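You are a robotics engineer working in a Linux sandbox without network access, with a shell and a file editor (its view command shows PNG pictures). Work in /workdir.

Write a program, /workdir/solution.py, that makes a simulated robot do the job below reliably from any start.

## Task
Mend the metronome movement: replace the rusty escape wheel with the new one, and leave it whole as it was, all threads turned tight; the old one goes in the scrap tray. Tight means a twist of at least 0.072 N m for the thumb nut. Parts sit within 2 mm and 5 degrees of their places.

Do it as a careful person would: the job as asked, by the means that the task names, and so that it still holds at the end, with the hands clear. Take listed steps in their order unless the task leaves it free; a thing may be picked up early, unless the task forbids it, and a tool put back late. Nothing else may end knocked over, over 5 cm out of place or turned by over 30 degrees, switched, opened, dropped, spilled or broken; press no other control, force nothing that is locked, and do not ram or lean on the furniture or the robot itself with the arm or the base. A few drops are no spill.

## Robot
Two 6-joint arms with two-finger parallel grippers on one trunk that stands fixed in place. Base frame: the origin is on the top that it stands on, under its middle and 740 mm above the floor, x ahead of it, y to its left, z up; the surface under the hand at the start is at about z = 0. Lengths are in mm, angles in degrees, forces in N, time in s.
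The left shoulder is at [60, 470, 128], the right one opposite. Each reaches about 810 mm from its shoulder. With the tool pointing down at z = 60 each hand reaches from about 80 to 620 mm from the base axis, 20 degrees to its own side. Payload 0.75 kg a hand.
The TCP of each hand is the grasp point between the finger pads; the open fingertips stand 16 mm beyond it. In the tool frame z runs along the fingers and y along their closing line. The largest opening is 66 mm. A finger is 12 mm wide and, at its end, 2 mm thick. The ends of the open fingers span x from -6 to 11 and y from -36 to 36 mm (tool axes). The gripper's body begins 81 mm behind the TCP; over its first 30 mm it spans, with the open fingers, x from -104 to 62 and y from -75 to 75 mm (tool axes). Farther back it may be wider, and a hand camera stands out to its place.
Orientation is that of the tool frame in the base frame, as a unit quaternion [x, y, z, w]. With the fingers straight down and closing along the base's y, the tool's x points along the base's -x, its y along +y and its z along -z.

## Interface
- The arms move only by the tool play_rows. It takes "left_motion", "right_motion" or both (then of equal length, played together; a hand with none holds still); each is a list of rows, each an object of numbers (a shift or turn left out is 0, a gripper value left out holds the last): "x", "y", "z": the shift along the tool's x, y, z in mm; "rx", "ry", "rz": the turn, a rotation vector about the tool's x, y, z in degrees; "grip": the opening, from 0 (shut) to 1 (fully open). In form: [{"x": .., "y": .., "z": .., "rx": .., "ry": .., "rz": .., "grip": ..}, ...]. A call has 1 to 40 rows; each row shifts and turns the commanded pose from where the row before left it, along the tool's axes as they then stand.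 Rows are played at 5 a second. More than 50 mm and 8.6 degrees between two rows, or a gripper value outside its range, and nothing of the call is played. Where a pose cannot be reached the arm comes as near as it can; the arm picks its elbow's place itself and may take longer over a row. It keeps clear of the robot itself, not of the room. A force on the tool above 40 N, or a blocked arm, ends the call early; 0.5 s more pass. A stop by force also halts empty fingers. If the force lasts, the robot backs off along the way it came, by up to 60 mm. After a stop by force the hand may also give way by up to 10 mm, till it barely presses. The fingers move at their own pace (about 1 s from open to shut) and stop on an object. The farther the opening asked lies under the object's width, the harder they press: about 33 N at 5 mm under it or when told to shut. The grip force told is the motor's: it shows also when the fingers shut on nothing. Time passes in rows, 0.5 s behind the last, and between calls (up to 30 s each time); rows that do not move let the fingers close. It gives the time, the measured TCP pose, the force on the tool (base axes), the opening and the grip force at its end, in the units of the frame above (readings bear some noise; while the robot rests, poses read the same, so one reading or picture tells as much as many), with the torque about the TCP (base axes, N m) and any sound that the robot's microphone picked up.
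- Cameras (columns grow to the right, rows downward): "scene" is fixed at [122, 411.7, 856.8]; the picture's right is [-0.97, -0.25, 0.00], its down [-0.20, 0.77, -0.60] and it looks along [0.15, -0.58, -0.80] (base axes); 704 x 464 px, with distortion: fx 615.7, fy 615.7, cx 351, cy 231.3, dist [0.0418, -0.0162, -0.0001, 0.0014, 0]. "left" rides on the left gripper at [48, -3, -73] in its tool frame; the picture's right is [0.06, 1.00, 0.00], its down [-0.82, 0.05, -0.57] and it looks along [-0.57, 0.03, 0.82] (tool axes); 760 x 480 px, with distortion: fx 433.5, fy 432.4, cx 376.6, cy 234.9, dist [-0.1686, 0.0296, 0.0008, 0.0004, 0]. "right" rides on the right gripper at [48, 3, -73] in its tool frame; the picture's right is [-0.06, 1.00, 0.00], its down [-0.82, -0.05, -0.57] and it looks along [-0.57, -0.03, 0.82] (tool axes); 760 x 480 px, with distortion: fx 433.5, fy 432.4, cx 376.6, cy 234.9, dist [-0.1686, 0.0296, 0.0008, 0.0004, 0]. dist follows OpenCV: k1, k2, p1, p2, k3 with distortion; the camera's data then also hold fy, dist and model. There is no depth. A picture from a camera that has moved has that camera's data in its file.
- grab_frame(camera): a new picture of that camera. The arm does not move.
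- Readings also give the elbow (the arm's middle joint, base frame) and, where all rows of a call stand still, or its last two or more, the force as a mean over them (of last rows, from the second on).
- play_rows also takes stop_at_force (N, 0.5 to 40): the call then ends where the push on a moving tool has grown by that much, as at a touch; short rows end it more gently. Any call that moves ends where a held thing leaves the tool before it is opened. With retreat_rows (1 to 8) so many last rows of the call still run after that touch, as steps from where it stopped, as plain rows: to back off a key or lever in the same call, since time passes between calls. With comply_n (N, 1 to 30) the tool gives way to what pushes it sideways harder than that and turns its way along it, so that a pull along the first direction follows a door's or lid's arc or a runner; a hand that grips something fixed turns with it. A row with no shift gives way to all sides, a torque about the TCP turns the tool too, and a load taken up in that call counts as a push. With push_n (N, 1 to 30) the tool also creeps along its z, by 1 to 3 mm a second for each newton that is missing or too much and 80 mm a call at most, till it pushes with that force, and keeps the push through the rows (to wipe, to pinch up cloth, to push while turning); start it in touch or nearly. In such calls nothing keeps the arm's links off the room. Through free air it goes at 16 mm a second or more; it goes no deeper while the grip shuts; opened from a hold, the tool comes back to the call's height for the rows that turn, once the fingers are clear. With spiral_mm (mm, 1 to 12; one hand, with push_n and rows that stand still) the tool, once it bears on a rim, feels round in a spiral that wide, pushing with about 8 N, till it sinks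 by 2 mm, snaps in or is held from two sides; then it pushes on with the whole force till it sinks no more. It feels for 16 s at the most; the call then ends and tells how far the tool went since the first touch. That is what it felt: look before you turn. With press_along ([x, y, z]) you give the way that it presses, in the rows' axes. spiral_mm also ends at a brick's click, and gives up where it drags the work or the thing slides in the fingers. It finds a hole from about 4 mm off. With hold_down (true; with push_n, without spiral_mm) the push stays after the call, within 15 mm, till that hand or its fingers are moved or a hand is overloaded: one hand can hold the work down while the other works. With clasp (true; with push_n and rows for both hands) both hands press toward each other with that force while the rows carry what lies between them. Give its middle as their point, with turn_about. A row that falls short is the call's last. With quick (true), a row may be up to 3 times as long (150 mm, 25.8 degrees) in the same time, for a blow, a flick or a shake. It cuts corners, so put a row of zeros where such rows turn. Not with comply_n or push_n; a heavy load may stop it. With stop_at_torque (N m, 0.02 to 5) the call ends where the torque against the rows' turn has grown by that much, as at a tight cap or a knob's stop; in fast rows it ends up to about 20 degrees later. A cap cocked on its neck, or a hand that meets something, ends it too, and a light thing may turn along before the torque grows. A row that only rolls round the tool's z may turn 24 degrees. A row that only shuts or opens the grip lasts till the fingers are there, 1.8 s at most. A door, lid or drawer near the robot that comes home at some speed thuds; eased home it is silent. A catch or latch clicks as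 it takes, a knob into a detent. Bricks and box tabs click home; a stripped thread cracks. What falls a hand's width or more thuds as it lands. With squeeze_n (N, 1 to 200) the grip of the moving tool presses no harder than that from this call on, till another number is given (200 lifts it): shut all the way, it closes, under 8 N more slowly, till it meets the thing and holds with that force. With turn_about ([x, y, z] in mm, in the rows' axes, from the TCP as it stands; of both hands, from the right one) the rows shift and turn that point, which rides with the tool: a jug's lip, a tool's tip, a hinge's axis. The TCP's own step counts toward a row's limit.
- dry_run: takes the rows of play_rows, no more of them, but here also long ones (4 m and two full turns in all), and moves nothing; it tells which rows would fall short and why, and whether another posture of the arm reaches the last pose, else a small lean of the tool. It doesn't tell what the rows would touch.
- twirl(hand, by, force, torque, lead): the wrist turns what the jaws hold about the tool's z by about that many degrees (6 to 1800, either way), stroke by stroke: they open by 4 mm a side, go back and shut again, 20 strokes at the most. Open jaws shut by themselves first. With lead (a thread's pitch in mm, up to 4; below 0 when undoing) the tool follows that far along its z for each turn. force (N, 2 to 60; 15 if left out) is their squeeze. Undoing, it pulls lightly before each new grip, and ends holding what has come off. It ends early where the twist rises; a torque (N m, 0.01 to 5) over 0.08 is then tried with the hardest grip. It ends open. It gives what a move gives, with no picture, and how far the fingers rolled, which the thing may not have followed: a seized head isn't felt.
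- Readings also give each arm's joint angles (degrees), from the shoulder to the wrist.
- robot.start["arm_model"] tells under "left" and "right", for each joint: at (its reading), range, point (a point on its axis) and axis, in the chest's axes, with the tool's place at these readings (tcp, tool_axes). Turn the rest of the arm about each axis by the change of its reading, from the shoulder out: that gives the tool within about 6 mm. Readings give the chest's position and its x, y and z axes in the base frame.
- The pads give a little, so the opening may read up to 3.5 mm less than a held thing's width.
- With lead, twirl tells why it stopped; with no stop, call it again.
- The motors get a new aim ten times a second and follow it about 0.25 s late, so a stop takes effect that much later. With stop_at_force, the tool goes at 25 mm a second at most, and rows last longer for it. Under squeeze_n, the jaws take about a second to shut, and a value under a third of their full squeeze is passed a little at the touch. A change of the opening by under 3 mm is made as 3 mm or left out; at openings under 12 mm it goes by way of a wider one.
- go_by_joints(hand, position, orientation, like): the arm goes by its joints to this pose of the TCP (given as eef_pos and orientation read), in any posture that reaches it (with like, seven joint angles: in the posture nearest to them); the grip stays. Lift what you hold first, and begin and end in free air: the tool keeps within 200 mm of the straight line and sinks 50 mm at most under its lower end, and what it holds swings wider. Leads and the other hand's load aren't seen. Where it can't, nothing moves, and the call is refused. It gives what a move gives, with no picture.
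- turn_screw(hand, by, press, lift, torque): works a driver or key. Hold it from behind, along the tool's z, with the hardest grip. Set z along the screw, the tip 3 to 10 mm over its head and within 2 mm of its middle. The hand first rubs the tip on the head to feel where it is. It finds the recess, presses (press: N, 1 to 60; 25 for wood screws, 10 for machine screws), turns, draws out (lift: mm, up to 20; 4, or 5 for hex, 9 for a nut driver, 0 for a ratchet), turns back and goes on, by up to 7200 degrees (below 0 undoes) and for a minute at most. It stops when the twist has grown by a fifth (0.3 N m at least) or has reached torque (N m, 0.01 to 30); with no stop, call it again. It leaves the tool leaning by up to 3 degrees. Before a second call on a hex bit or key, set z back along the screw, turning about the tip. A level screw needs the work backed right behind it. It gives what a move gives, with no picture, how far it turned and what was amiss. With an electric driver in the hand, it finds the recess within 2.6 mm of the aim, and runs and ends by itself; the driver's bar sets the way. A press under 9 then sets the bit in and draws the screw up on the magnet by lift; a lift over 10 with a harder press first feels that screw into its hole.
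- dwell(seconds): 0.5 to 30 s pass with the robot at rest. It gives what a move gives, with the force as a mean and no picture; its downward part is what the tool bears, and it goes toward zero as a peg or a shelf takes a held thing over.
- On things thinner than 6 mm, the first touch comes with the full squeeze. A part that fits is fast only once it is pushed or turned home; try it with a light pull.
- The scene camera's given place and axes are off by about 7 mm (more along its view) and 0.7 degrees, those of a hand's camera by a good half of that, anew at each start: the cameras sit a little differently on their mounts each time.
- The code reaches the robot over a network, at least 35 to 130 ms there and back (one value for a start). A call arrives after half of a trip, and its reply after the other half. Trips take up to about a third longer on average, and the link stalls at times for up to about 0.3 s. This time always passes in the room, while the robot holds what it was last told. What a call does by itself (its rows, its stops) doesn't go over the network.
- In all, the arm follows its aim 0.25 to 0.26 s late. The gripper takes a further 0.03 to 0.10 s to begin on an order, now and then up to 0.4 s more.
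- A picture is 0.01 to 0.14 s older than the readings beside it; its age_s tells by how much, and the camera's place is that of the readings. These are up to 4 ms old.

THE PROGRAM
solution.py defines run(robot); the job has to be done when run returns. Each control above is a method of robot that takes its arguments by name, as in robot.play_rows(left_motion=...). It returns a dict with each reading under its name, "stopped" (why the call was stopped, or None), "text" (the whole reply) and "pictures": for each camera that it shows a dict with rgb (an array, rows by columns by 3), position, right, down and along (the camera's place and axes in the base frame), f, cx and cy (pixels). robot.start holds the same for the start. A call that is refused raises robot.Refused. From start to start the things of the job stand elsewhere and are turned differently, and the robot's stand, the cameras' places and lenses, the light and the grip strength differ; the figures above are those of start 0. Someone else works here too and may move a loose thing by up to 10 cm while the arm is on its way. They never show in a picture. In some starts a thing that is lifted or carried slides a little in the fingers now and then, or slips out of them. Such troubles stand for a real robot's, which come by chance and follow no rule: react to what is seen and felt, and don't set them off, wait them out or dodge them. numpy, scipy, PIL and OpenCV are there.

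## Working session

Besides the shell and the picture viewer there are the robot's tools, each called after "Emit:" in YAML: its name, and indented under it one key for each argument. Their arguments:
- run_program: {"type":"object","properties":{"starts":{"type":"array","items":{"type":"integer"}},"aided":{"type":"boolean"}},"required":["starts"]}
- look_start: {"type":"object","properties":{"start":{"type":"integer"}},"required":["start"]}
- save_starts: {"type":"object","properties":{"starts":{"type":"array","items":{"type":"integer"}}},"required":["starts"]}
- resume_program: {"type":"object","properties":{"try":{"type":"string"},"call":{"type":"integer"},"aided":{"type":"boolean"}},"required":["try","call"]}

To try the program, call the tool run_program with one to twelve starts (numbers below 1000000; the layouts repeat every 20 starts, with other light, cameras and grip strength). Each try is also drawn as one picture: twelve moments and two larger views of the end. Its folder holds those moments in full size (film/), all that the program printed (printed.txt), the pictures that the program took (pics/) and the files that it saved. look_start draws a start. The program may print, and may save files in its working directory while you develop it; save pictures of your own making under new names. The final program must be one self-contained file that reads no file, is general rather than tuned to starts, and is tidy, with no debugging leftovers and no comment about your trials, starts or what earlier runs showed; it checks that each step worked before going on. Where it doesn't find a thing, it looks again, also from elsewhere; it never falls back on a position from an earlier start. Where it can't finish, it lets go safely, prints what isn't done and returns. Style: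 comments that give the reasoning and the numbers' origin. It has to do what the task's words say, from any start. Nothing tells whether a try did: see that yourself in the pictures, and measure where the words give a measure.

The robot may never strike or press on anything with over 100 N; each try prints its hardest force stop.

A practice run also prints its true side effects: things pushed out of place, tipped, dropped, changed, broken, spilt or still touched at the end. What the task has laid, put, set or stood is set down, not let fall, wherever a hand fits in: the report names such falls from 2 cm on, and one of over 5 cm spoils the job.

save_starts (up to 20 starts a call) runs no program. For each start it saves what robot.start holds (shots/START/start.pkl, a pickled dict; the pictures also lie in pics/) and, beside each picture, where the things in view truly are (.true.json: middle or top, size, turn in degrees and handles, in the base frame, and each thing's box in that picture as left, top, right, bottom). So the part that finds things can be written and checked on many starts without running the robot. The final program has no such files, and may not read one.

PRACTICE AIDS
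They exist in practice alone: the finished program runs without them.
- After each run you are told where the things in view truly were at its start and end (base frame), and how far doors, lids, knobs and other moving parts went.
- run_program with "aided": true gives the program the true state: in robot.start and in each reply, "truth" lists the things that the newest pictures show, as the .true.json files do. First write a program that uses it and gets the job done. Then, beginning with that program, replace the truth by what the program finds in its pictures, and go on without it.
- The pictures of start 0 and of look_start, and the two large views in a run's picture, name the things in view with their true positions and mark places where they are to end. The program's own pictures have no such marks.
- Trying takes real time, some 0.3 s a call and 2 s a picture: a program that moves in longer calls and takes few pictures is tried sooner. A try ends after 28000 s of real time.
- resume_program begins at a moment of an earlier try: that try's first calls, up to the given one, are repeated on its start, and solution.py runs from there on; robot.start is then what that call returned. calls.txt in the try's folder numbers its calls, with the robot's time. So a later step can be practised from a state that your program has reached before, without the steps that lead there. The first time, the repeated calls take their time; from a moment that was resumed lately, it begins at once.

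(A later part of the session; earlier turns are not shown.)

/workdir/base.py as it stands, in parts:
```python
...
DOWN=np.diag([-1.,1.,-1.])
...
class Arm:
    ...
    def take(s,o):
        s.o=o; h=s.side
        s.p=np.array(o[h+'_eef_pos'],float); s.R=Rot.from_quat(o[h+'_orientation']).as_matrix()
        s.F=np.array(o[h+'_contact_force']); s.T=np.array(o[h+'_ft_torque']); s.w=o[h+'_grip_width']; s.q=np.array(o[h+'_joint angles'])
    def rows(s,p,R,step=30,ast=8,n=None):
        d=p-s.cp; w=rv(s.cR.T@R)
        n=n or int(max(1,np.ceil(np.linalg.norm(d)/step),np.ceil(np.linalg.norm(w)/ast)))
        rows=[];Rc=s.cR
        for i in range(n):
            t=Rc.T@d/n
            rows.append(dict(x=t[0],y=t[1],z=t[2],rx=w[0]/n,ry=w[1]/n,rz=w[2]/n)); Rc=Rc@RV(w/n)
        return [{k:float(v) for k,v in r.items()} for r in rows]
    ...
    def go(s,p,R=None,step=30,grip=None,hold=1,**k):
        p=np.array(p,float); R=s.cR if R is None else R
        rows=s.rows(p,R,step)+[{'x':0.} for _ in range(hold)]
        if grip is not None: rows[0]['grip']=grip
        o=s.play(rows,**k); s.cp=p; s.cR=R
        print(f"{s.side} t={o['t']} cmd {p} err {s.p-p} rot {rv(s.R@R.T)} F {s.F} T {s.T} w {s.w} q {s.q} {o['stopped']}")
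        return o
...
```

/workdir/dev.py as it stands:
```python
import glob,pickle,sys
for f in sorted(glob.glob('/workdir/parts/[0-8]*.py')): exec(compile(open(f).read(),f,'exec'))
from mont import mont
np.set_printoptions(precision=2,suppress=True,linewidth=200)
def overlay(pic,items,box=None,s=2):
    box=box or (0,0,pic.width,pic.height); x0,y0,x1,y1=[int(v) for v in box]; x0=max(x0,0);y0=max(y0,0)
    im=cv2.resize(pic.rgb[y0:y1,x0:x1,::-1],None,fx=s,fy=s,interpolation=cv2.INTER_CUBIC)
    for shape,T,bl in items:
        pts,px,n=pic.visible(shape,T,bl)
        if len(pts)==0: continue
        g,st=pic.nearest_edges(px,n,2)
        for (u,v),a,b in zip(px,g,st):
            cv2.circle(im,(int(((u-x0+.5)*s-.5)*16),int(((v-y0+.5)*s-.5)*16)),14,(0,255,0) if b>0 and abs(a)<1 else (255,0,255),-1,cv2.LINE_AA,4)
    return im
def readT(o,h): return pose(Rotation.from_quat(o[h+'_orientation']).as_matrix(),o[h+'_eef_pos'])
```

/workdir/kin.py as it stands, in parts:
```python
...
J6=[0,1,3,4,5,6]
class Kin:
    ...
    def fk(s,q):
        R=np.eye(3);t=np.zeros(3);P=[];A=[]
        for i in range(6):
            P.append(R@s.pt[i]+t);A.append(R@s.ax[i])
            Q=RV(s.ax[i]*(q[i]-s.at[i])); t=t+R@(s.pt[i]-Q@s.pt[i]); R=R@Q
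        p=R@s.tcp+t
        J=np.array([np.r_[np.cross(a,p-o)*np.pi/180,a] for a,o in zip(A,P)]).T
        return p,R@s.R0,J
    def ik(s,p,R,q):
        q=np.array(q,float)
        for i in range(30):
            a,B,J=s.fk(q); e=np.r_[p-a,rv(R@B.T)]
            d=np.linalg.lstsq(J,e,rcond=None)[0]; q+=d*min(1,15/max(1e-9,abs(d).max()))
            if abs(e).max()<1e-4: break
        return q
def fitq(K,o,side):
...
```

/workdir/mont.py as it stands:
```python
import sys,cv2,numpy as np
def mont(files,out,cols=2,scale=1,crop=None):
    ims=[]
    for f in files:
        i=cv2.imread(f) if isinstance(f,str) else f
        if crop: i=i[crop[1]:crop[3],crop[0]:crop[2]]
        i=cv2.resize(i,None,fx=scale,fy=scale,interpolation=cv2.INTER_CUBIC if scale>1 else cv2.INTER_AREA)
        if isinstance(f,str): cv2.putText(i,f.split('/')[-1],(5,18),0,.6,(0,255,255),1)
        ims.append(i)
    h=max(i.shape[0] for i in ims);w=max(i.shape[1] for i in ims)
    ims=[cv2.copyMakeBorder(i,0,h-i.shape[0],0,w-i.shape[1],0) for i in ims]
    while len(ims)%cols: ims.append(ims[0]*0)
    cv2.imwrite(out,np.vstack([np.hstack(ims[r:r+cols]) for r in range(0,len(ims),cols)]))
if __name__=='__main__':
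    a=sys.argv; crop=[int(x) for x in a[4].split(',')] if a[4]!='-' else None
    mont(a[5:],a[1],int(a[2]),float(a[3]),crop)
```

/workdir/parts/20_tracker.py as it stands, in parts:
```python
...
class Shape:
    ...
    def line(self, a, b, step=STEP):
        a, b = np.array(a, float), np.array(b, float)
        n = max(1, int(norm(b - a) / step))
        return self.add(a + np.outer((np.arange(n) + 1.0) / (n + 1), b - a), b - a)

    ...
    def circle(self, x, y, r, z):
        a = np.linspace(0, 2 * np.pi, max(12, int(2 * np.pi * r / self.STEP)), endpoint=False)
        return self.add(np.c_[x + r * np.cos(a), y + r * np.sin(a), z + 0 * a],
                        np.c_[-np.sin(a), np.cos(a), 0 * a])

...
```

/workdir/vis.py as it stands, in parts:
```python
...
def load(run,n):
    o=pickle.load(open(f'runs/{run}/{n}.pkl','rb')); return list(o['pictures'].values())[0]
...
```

```bash
cd /workdir && cat > plt.py <<'EOF'
import numpy as np,cv2
COL=[(200,0,0),(0,0,220),(0,150,0),(0,140,255),(160,0,160),(120,120,0),(0,0,0)]
def panel(series,title='',W=500,H=300,line=False):
    im=np.full((H,W,3),255,np.uint8)
    X=np.concatenate([np.asarray(s[0],float) for s in series]);Y=np.concatenate([np.asarray(s[1],float) for s in series])
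    x0,x1,y0,y1=X.min(),X.max()+1e-9,Y.min(),Y.max()+1e-9
    f=lambda x,y:(int(50+(x-x0)/(x1-x0)*(W-60)),int(H-25-(y-y0)/(y1-y0)*(H-45)))
    for t in np.linspace(y0,y1,5): cv2.putText(im,'%.2f'%t,(0,f(x0,t)[1]+4),0,.4,(0,0,0),1); cv2.line(im,f(x0,t),f(x1,t),(230,230,230))
    for t in np.linspace(x0,x1,5): cv2.putText(im,'%.2f'%t,(f(t,y0)[0]-25,H-8),0,.4,(0,0,0),1)
    if y0<0<y1: cv2.line(im,f(x0,0),f(x1,0),(150,150,150))
    if x0<0<x1: cv2.line(im,f(0,y0),f(0,y1),(150,150,150))
    for k,(x,y) in enumerate(series):
        p=[f(a,b) for a,b in zip(x,y)]
        for i,a in enumerate(p):
            cv2.circle(im,a,2,COL[k%7],-1)
            if line and i: cv2.line(im,p[i-1],a,COL[k%7])
    cv2.putText(im,title,(60,14),0,.5,(0,0,0),1); return im
EOF
cat > id2.py <<'EOF'
import pickle,numpy as np
from plt import *
from mont import mont
log=pickle.load(open('runs/009_start1/log.pkl','rb')); h='left'
L=log[:97]; ims=[]
for j in range(6):
    S=[[[],[]] for i in range(4)]; t=[];r=[]
    for a,e in zip(L,L[1:]):
        if e['u'] is None: continue
        us=np.array(e['u'][h]); back=abs(us[0]-us[-1]).max()>1e-6
        k=2*back+(len(us)-2*back>3)
        S[k][0].append(us[0][j]-a['q'][h][j]); S[k][1].append(e['q'][h][j]-a['q'][h][j])
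        t.append(e['t']); r.append(us[-1][j]-e['q'][h][j])
    ims+= [panel(S,f'j{j} dq vs u-q0')]
    ims+= [panel([(t,r)],'u-q')]
mont(ims,'pics/a.png',4)
EOF
python id2.py
```

```text
(no output)
```

View /workdir/pics/a.png

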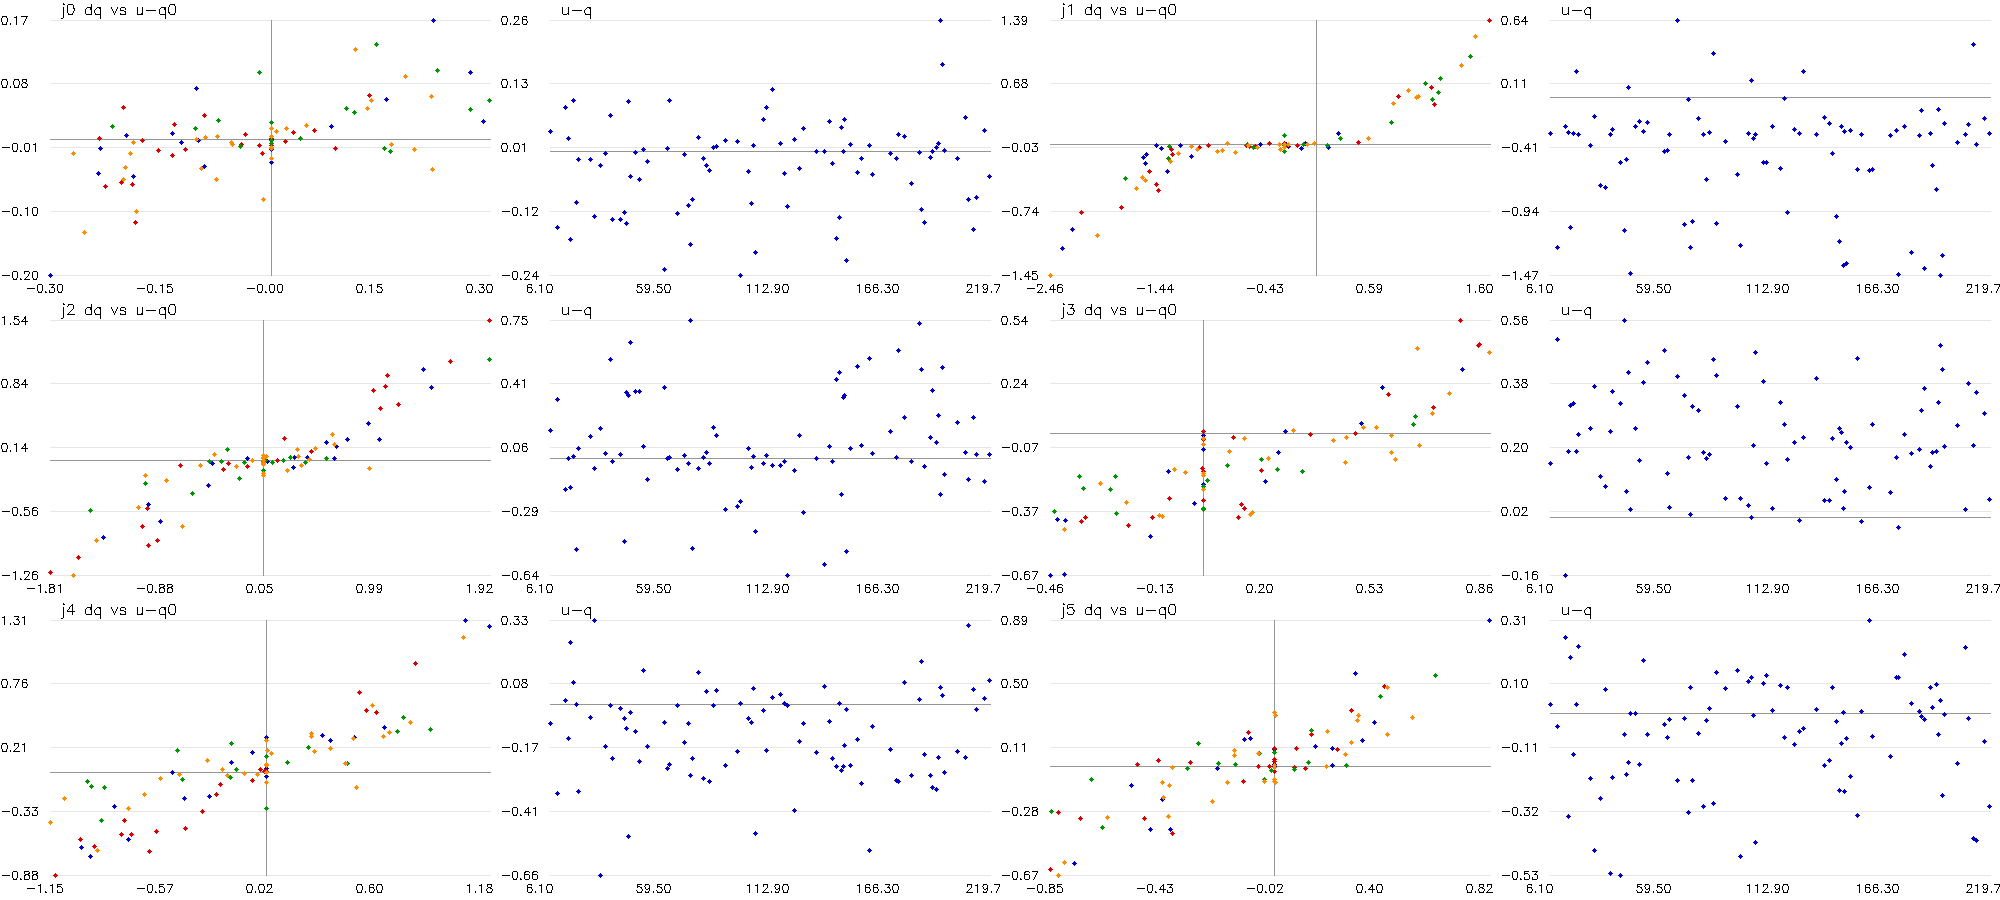

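```bash
cd /workdir && cat > exp_id.py <<'EOF'
def run(robot):
    A={h:Arm(robot,h) for h in ['left','right']}
    K={h:Kin(robot.start['arm_model'][h]) for h in A}
    for h in A: K[h].pt=K[h].pt+np.array(robot.start['chest position'])-[0,0,128]; K[h].tcp=K[h].tcp+np.array(robot.start['chest position'])-[0,0,128]
    log=[]
    def rec(o,tag,u):
        for h in A: A[h].take(o)
        log.append(dict(t=o['t'],tag=tag,u=u,q={h:fitq(K[h],o,h) for h in A},p={h:A[h].p for h in A},R={h:A[h].R for h in A},F={h:np.r_[A[h].F,A[h].T] for h in A}))
    def send(ds,tag,grip=None):
        m={}
        for h in A:
            L=A[h]; rows=[]
            for d in ds:
                p,R,_=K[h].fk(q0[h]+d); r=L.rows(p,R,n=1); L.cp,L.cR=p,R
                rows+=[{k:(v if abs(v)>1e-6 else 0.) for k,v in r[0].items()}]
            if grip is not None: rows[0]['grip']=grip
            m[h+'_motion']=rows
        rec(robot.play_rows(**m),tag,{h:q0[h]+ds[-1] for h in A})
    P={'left':[280,70,130],'right':[280,-160,130]}
    for h in A: A[h].go(P[h],DOWN)
    q0={h:K[h].ik(A[h].cp,A[h].cR,A[h].q[J6]) for h in A}
    Z=np.zeros(6); E=np.eye(6)
    rec(robot.dwell(seconds=30),'dwell',q0); rec(robot.dwell(seconds=30),'dwell',q0)
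    for k in range(10): send([Z]*10,'zero')
    for k in range(10): send([E[5]*.01]+[Z]*10,'tiny')
    for k in range(6): rec(robot.dwell(seconds=3),'dwell',q0)
    for k in range(10): send([E[5]*20]+[Z]*10,'spin')
    for k in range(10): send([Z]*10,'grip',.5+.2*(k%2))
    for k in range(12): send([E[1]*(-.4+1.5*(-1)**k)*min(1,(i+1)/5) if i>=4 else E[1]*(-.4+1.5*(-1)**k*(-1+2*(i+1)/5)) for i in range(10)],'j2')
    for k in range(16): send([-np.ones(6)*a for a in (1,2,3,3,2.5,2,1.5,1,.5,0,0,0)],'big')
    for k in range(6): send([Z]*10,'zero')
    for k in range(10): send([E[1]*.2]+[Z]*1,'short')
    pickle.dump(log,open('log.pkl','wb'))
EOF
sed -i 's/^        print(f"{s.side} t=/        if 0: print(f"{s.side} t=/' base.py; cat base.py kin.py exp_id.py > solution.py
```

```text
(no output)
```

Emit:
run_program:
  starts: [1]

```text
start 1: the program ran to its end; ended at 307 s after 94 calls; force stops 0; side effects: none; picture: runs/010_start1/film.png
truly, at the start (base frame, mm): spring barrel middle [300.0, 90.0, 45.0], turned -90.0 degrees; new wheel middle [180.0, -83.0, 12.0], turned 123.0 degrees; front plate middle [300.0, 70.0, 66.0], turned -90.0 degrees; thumb nut middle [279.0, 108.0, 66.0], turned -90.0 degrees; thumb nut middle [321.0, 108.0, 66.0], turned -90.0 degrees; thumb nut middle [281.0, 31.0, 66.0], turned -90.0 degrees; rusty escape wheel middle [304.0, 51.0, 45.0], turned -90.0 degrees; scrap tray top [380.0, -65.0, 17.0], turned -90.0 degrees; metronome case middle [388.0, -192.0, 58.0], turned 0.0 degrees; scrap tray middle [380.0, -65.0, 23.0], turned -90.0 degrees; movement frame middle [300.0, 70.0, 41.0], turned -90.0 degrees; metronome workboard middle [335.0, 70.0, 13.0], turned -90.0 degrees; metronome leaflet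 middle [612.0, 12.0, 133.0], turned -93.0 degrees
truly, at the end (base frame, mm): spring barrel middle [300.0, 90.0, 45.0], turned -90.0 degrees; new wheel middle [180.0, -83.0, 12.0], turned 123.0 degrees; front plate middle [300.0, 70.0, 66.0], turned -90.0 degrees; thumb nut middle [279.0, 108.0, 66.0], turned -90.0 degrees; thumb nut middle [321.0, 108.0, 66.0], turned -90.0 degrees; thumb nut middle [281.0, 31.0, 66.0], turned -90.0 degrees; scrap tray top [380.0, -65.0, 17.0], turned -90.0 degrees; movement frame middle [300.0, 70.0, 41.0], turned -90.0 degrees; metronome case middle [388.0, -192.0, 58.0], turned 0.0 degrees; metronome workboard middle [335.0, 70.0, 13.0], turned -90.0 degrees; scrap tray middle [380.0, -65.0, 23.0], turned -90.0 degrees; metronome leaflet middle [612.0, 12.0, 133.0], turned -93.0 degrees; teal t-shirt middle [308.0, -581.0, 32.0], its own corners (two of the hem, then the upper outer ends) [[229.0, -585.0, 1.0], [301.0, -577.0, 1.0], [358.0, -679.0, 1.0], [253.0, -504.0, 1.0]], the middle of its top edge [392.0, -603.0, 5.0], 20% lying open
```

```bash
cd /workdir && cat > id3.py <<'EOF'
import pickle,numpy as np,sys
from plt import *
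from mont import mont
log=pickle.load(open('runs/010_start1/log.pkl','rb')); ims=[]
tags=[e['tag'] for e in log]; print([(i,t) for i,t in enumerate(tags) if i==0 or tags[i-1]!=t])
n=np.arange(len(log))
for j in range(6):
    ims.append(panel([(n,[e['q'][h][j]-(e['u'][h][j] if j!=1 else log[0]['u'][h][j]) for e in log]) for h in ['left','right']],f'joint {j} q-u',640,260,True))
for j in range(3):
    ims.append(panel([(n,[e['p'][h][j]-log[1]['p'][h][j] for e in log]) for h in ['left','right']],f'xyz {j}',640,260,True))
mont(ims,'pics/a.png',3)
EOF
python id3.py
```

```text
[(0, 'dwell'), (2, 'zero'), (12, 'tiny'), (22, 'dwell'), (28, 'spin'), (38, 'grip'), (48, 'j2'), (60, 'big'), (76, 'zero'), (82, 'short')]
```

View /workdir/pics/a.png

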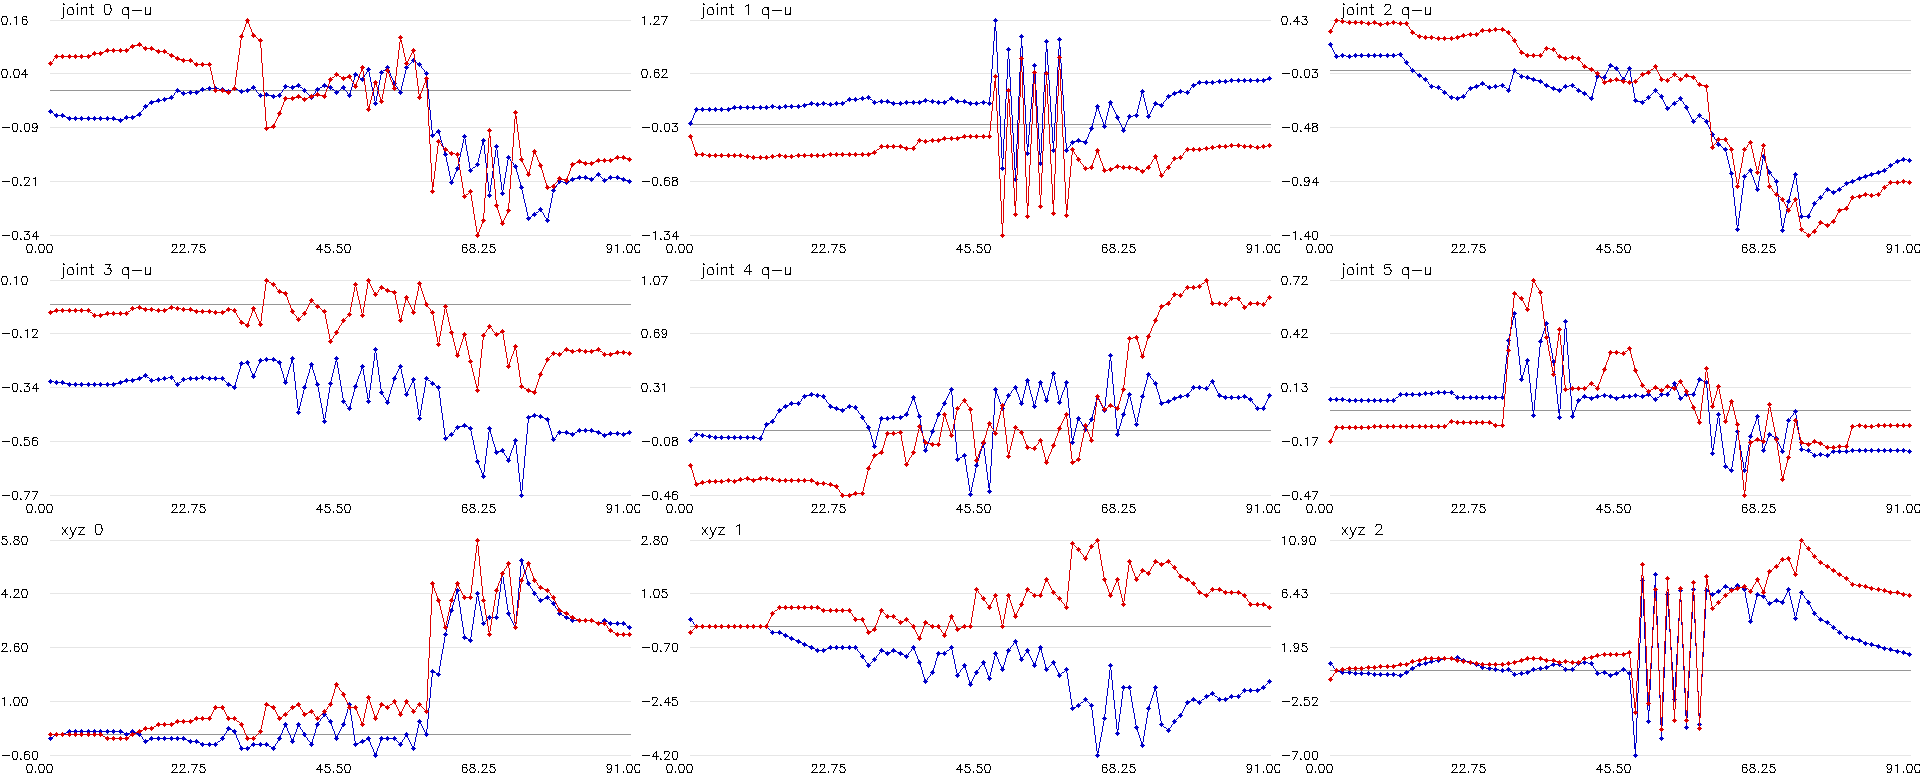

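```bash
cd /workdir && cat > id4.py <<'EOF'
import pickle,numpy as np,sys
from plt import *
from mont import mont
from kin import *
np.set_printoptions(precision=3,suppress=True,linewidth=200)
st=pickle.load(open('shots/1/start.pkl','rb'))
log=pickle.load(open('runs/010_start1/log.pkl','rb')); log2=pickle.load(open('runs/009_start1/log.pkl','rb')); ims=[]
def tq(h,e):
    K=Kin(st['arm_model'][h]); J=K.fk(e['q'][h])[2]; F=e['F'][h]
    return J[:3].T@F[:3]*180/np.pi/1000+J[3:].T@F[3:]
n=np.arange(len(log))
T={h:np.array([tq(h,e) for e in log]) for h in ['left','right']}
for j in range(6): ims.append(panel([(n,T[h][:,j]) for h in T],f'joint {j} torque',640,260,True))
L=[e for e in log2[:97] if e['u'] is not None]
T={h:np.array([tq(h,e) for e in L]) for h in ['left','right']}
for j in range(6): ims.append(panel([([e['u'][h][-1][j]-e['q'][h][j] for e in L],T[h][:,j]) for h in T],f'joint {j} torque vs u-q',640,260))
mont(ims,'pics/a.png',3)
EOF
python id4.py
```

```text
(no output)
```

View /workdir/pics/a.png

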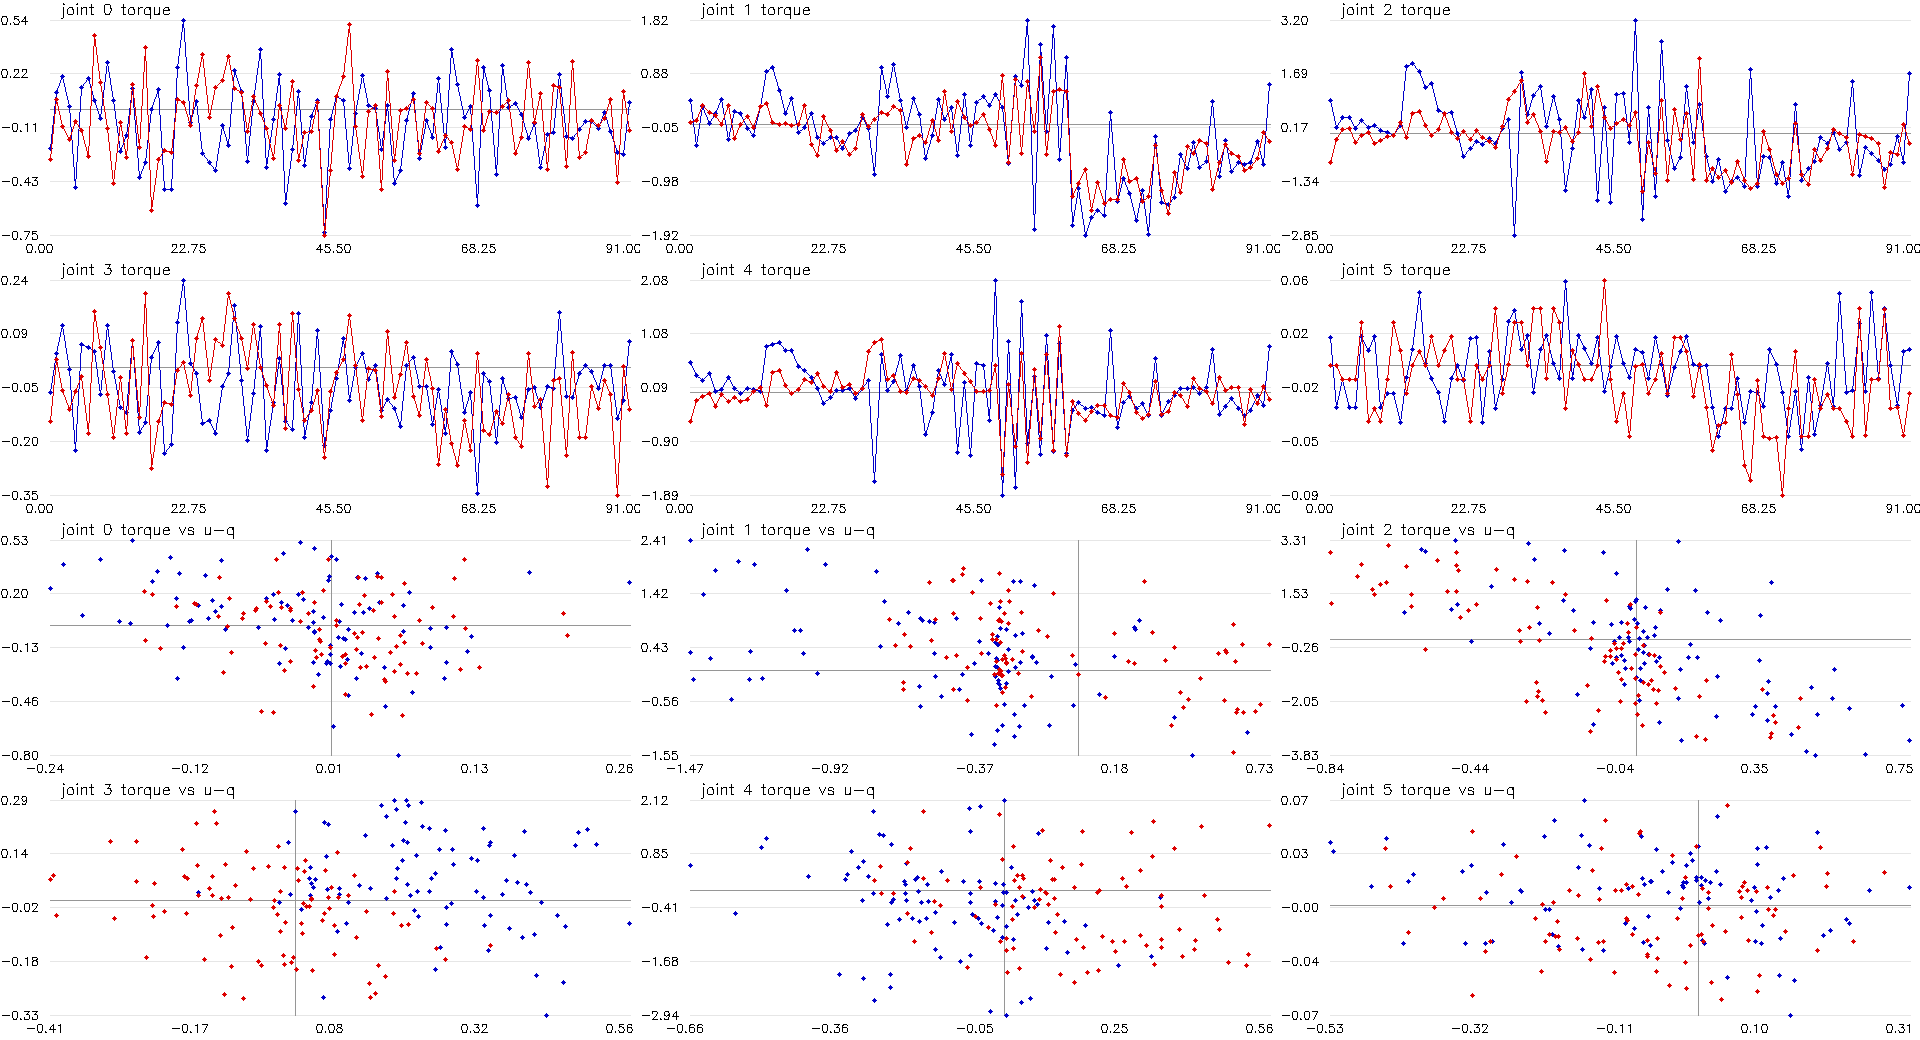

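```bash
cd /workdir && python t3.py 2>&1 | head -60; python t4.py | head -40
```

```text
0 start8 l dq [-1.08 -0.04  0.27  3.33 -1.06 -1.27] mount [ 0.4   2.8  -2.25 -0.05 -0.15  0.03] base [-2.31  2.86  1.01] c  
      rms [0.22 0.2  0.29 0.17 0.13 0.09]
0 start8 r dq [ 0.2   0.31  0.39 -1.5   0.62 -3.24] mount [ 4.64 -3.28 -2.04  0.13 -0.41 -0.07] base [1.88 2.35 1.7 ] c  
      rms [0.28 0.27 0.44 0.19 0.23 0.09]
0 start10 l dq [ 0.85  0.69 -0.4  -1.6  -1.36  0.07] mount [-4.46 -2.74  4.63 -0.16 -0.65 -0.  ] base [-4.37  0.46  0.49] c  
      rms [0.34 0.22 0.51 0.2  0.23 0.08]
0 start10 r dq [ 1.67  0.21  0.18 -4.33 -0.76  4.54] mount [-0.59  2.24  1.34  0.36 -0.45  0.14] base [-0.4   1.97  1.75] c  
      rms [0.3  0.21 0.31 0.17 0.25 0.14]
0 start17 l dq [ 0.53 -0.04  0.37 -1.57 -0.34  2.69] mount [-1.12  3.    3.24  0.1  -0.1  -0.07] base [ 0.45 -0.61  0.94] c  
      rms [0.22 0.23 0.31 0.18 0.19 0.1 ]
0 start17 r dq [-0.07  0.41  0.06 -0.51  1.07 -0.86] mount [ 0.77  1.9  -4.4   0.25 -0.26 -0.02] base [1.86 0.94 1.34] c  
      rms [0.35 0.29 0.61 0.19 0.21 0.06]
1 start8 l dq [-1.08 -0.33  0.5   3.32 -1.05 -1.26] mount [ 0.41  2.82 -1.85 -0.05 -0.17  0.03] base [-2.05  2.42  0.96] c [-0.    0.02 -0.03  0.17  0.11 -0.22] 
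      rms [0.23 0.21 0.28 0.17 0.13 0.09]
1 start8 r dq [ 0.19 -0.45 -1.13 -1.52  0.75 -3.26] mount [ 4.53 -3.34 -0.3   0.12 -0.49 -0.07] base [1.97 3.09 2.06] c [-0.    0.06  0.35  0.59  0.36  0.31] 
      rms [0.26 0.21 0.4  0.18 0.2  0.1 ]
spin [-0.11  0.35  0.51 -0.06 -0.04 -0.13] [64. 40. 48. -0. 92. 64.] [ 9.92  4.51  0.06  0.02 -0.  ]
spin [-0.07 -0.04  0.18  0.03 -0.33 -0.07] [ 64.  41.  48.  -0.  92. 109.] [ 9.91  4.46  0.06 -0.02 -0.  ]
spin [-0.21  0.15  0.01 -0.28 -0.34  0.04] [ 64.  41.  47.  -0.  92. 154.] [ 9.9   4.44  0.03 -0.05  0.  ]
spin [ 0.03 -0.28 -0.44  0.6  -0.1   0.18] [64. 41. 47. -0. 92. 19.] [10.    4.53  0.03  0.05 -0.  ]
spin [-0.18  0.01  0.23 -0.01 -0.15  0.11] [ 64.  41.  47.  -1.  92. -26.] [10.    4.53 -0.01  0.05 -0.  ]
spin [ 0.23 -0.05 -0.32  0.04  0.4   0.04] [ 64.  41.  48.  -1.  92. -71.] [ 9.96  4.5  -0.04  0.01  0.  ]
spin [-0.11  0.08  0.56 -0.02 -0.02 -0.13] [64. 41. 47. -0. 92. 64.] [ 9.97  4.51  0.06  0.02 -0.  ]
free [-0.11  0.32  0.24 -0.06 -0.06 -0.08] [58. 39. 49.  7. 94. 15.] [ 9.8   4.5  -0.11  0.01  0.01]
free [ 0.55 -0.15  0.01 -0.09  0.34 -0.02] [ 76.  34.  57. -12.  86.  67.] [ 9.45  4.56  0.26  0.07 -0.  ]
free [-0.23  0.16 -0.02 -0.15  0.01 -0.11] [61. 28. 67.  4. 83. -3.] [ 8.96  4.56 -0.08  0.09  0.  ]
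free [-0.53 -0.04  0.33 -0.19 -0.12 -0.05] [ 64.   7.  95.   0.  60. -14.] [ 6.96  4.76 -0.02  0.37 -0.  ]
free [ 0.19  0.02 -0.2  -0.11  0.06 -0.08] [ 76.  25.  65. -12.  85.  82.] [8.65 4.58 0.26 0.09 0.  ]
free [-0.2  -0.14 -0.52  0.03 -0.09  0.12] [ 73.  22.  74. -13.  77.  31.] [ 8.4   4.66  0.25  0.18 -0.01]
free [-0.16  0.09 -0.1  -0.15 -0.04  0.01] [ 61.  22.  70.   5.  81. -34.] [ 8.4   4.65 -0.11  0.16  0.  ]
free [ 0.42 -0.56 -0.34 -0.04  0.21  0.21] [ 76.  16.  86. -20.  65.  48.] [ 7.87  4.66  0.34  0.24 -0.  ]
free [ 0.16  0.35  0.98 -0.37 -0.15 -0.07] [ 53.  15.  84.  13.  70. -34.] [ 7.75  4.68 -0.24  0.24  0.  ]
free [ 0.01  0.04 -0.09  0.08 -0.14 -0.02] [ 63.  16.  90.  -1.  50. -16.] [ 7.95  4.79 -0.    0.46 -0.01]
free [ 0.03 -0.14 -0.13  0.14 -0.29  0.1 ] [67. 24. 77. -9. 63.  0.] [ 8.73  4.72  0.13  0.31 -0.01]
free [ 0.51 -0.05  0.18 -0.15  0.03  0.01] [ 55.  15.  91.  11.  56. -25.] [ 7.76  4.67 -0.16  0.35  0.  ]
free [-0.17 -0.01 -0.89 -0.08 -0.07 -0.12] [ 79.  33.  53. -14.  93.  76.] [ 9.34  4.51  0.29  0.04 -0.  ]
free [ 0.1   0.18  0.01 -0.08  0.36  0.03] [ 73.  29.  73. -13.  68.  68.] [9.05 4.61 0.26 0.2  0.  ]
1 start10 l dq [ 0.85  0.02  0.8  -1.63 -1.32  0.08] mount [-4.47 -2.7   5.8  -0.14 -0.71  0.  ] base [-3.82 -0.84  0.52] c [-0.    0.04 -0.2   0.56  0.34 -0.02] 
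      rms [0.34 0.23 0.48 0.2  0.21 0.07]
1 start10 r dq [ 1.66 -0.72 -0.78 -4.36 -0.65  4.53] mount [-0.7   2.21  3.04  0.33 -0.52  0.14] base [-0.2   3.17  1.92] c [0.   0.07 0.26 0.69 0.18 0.17] 
      rms [0.27 0.2  0.28 0.15 0.2  0.14]
1 start17 l dq [ 0.52 -0.5  -0.48 -1.57 -0.26  2.7 ] mount [-1.22  3.03  4.73  0.1  -0.18 -0.07] base [ 0.57 -0.99  1.49] c [ 0.    0.04  0.19  0.51  0.36 -0.13] 
      rms [0.22 0.23 0.28 0.16 0.17 0.1 ]
1 start17 r dq [-0.09 -0.13 -1.57 -0.52  1.12 -0.88] mount [ 0.67  1.83 -2.86  0.24 -0.33 -0.02] base [1.84 1.4  2.23] c [0.   0.05 0.36 0.5  0.4  0.25] 
      rms [0.32 0.24 0.59 0.19 0.19 0.08]
share 0.151 step 11.33
share 0.592 step 3.98
share 0.876 step 3.51
share 0.944 step 0.46
share 0.950 step 0.12
share 0.952 step 0.06
share 0.954 step 0.10
share 0.953 step 0.17
share 0.959 step 0.08
share 0.959 step 0.03
{'axn': 8.79, 'axf': -1.11, 'at': 1.57, 'ay0': -0.13, 'axn2': 14.99, 'at2': 15.43, 'axf2': -19.84, 'ay2': 5.22, 'azt': 16.0, 'bxn': 8.62, 'bxf': -1.27, 'bt': 1.71, 'by0': -0.16, 'bxn2': 14.38, 'bt2': 16.8, 'bxf2': -19.94, 'by2': 5.15, 'bzt': 16.0}
('start8', 'l', 'f') (66.0,) 0.94 [ 0.09  0.03  0.82  0.07 -0.01 -0.09]
('start8', 'l', 'f') (43.0,) 0.96 [ 0.1  -0.01  0.69  0.08 -0.01 -0.07]
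('start8', 'l', 'f') (22.0,) 0.97 [ 0.11 -0.02  0.61  0.08  0.   -0.04]
('start8', 'l', 'f') (10.0,) 0.96 [ 0.09 -0.02  0.61  0.07  0.01 -0.03]
('start8', 'l', 's') (65.9,) 0.98 [ 0.05  0.02  0.79  0.08 -0.   -0.12]
('start8', 'l', 's') (65.9,) 0.98 [ 0.06  0.01  0.81  0.09 -0.01 -0.12]
('start8', 'l', 'f') (65.9,) 0.98 [ 0.07  0.01  0.72  0.08 -0.01 -0.12]
('start8', 'l', 'f') (65.9,) 0.98 [ 0.05 -0.    0.79  0.1   0.01 -0.13]
('start8', 'r', 'f') (66.0,) 0.96 [-0.01  0.08  1.83  0.04 -0.   -0.09]
('start8', 'r', 'f') (43.0,) 0.95 [ 0.03  0.05  1.64  0.06  0.   -0.07]
('start8', 'r', 'f') (22.0,) 0.91 [ 0.1   0.05  1.29  0.04 -0.01 -0.04]
('start8', 'r', 'f') (10.0,) 0.95 [ 0.12  0.04  1.29  0.04  0.   -0.02]
('start8', 'r', 's') (66.0,) 0.97 [-0.05  0.04  1.76  0.09  0.   -0.15]
('start8', 'r', 's') (66.0,) 0.93 [-0.01  0.05  1.81  0.05 -0.01 -0.11]
('start8', 'r', 'f') (66.0,) 0.95 [ 0.    0.04  1.68  0.07  0.   -0.12]
('start8', 'r', 'f') (66.0,) 0.96 [-0.03  0.04  1.66  0.05  0.   -0.14]
('start17', 'l', 'f') (65.9,) 0.94 [-0.14 -0.05  1.55 -0.02 -0.    0.09]
('start17', 'l', 'f') (42.9,) 0.97 [-0.06 -0.04  1.38 -0.    0.02  0.07]
('start17', 'l', 'f') (21.8,) 0.95 [ 0.21 -0.05  0.73  0.01 -0.01  0.02]
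('start17', 'l', 'f') (10.1,) 0.94 [-0.02 -0.04  1.19  0.01  0.02  0.01]
('start17', 'l', 's') (65.9,) 0.97 [-0.14 -0.04  1.58 -0.02  0.01  0.11]
('start17', 'l', 's') (65.9,) 0.94 [-0.14 -0.04  1.56 -0.02  0.01  0.09]
('start17', 'l', 'f') (65.9,) 0.96 [-0.13 -0.07  1.53 -0.01  0.02  0.1 ]
('start17', 'l', 'f') (65.9,) 0.97 [-0.13 -0.04  1.52 -0.02  0.02  0.11]
('start17', 'r', 'f') (65.9,) 0.89 [ 0.09 -0.06  1.69 -0.02 -0.03 -0.  ]
('start17', 'r', 'f') (42.9,) 0.95 [ 0.13 -0.06  1.48 -0.01 -0.02 -0.01]
('start17', 'r', 'f') (21.8,) 0.93 [ 0.31 -0.03  0.96 -0.01 -0.04 -0.  ]
('start17', 'r', 'f') (10.1,) 0.97 [ 0.04 -0.07  1.49 -0.01  0.    0.  ]
('start17', 'r', 's') (65.5,) 0.97 [ 0.06 -0.09  1.59 -0.02 -0.02 -0.05]
```

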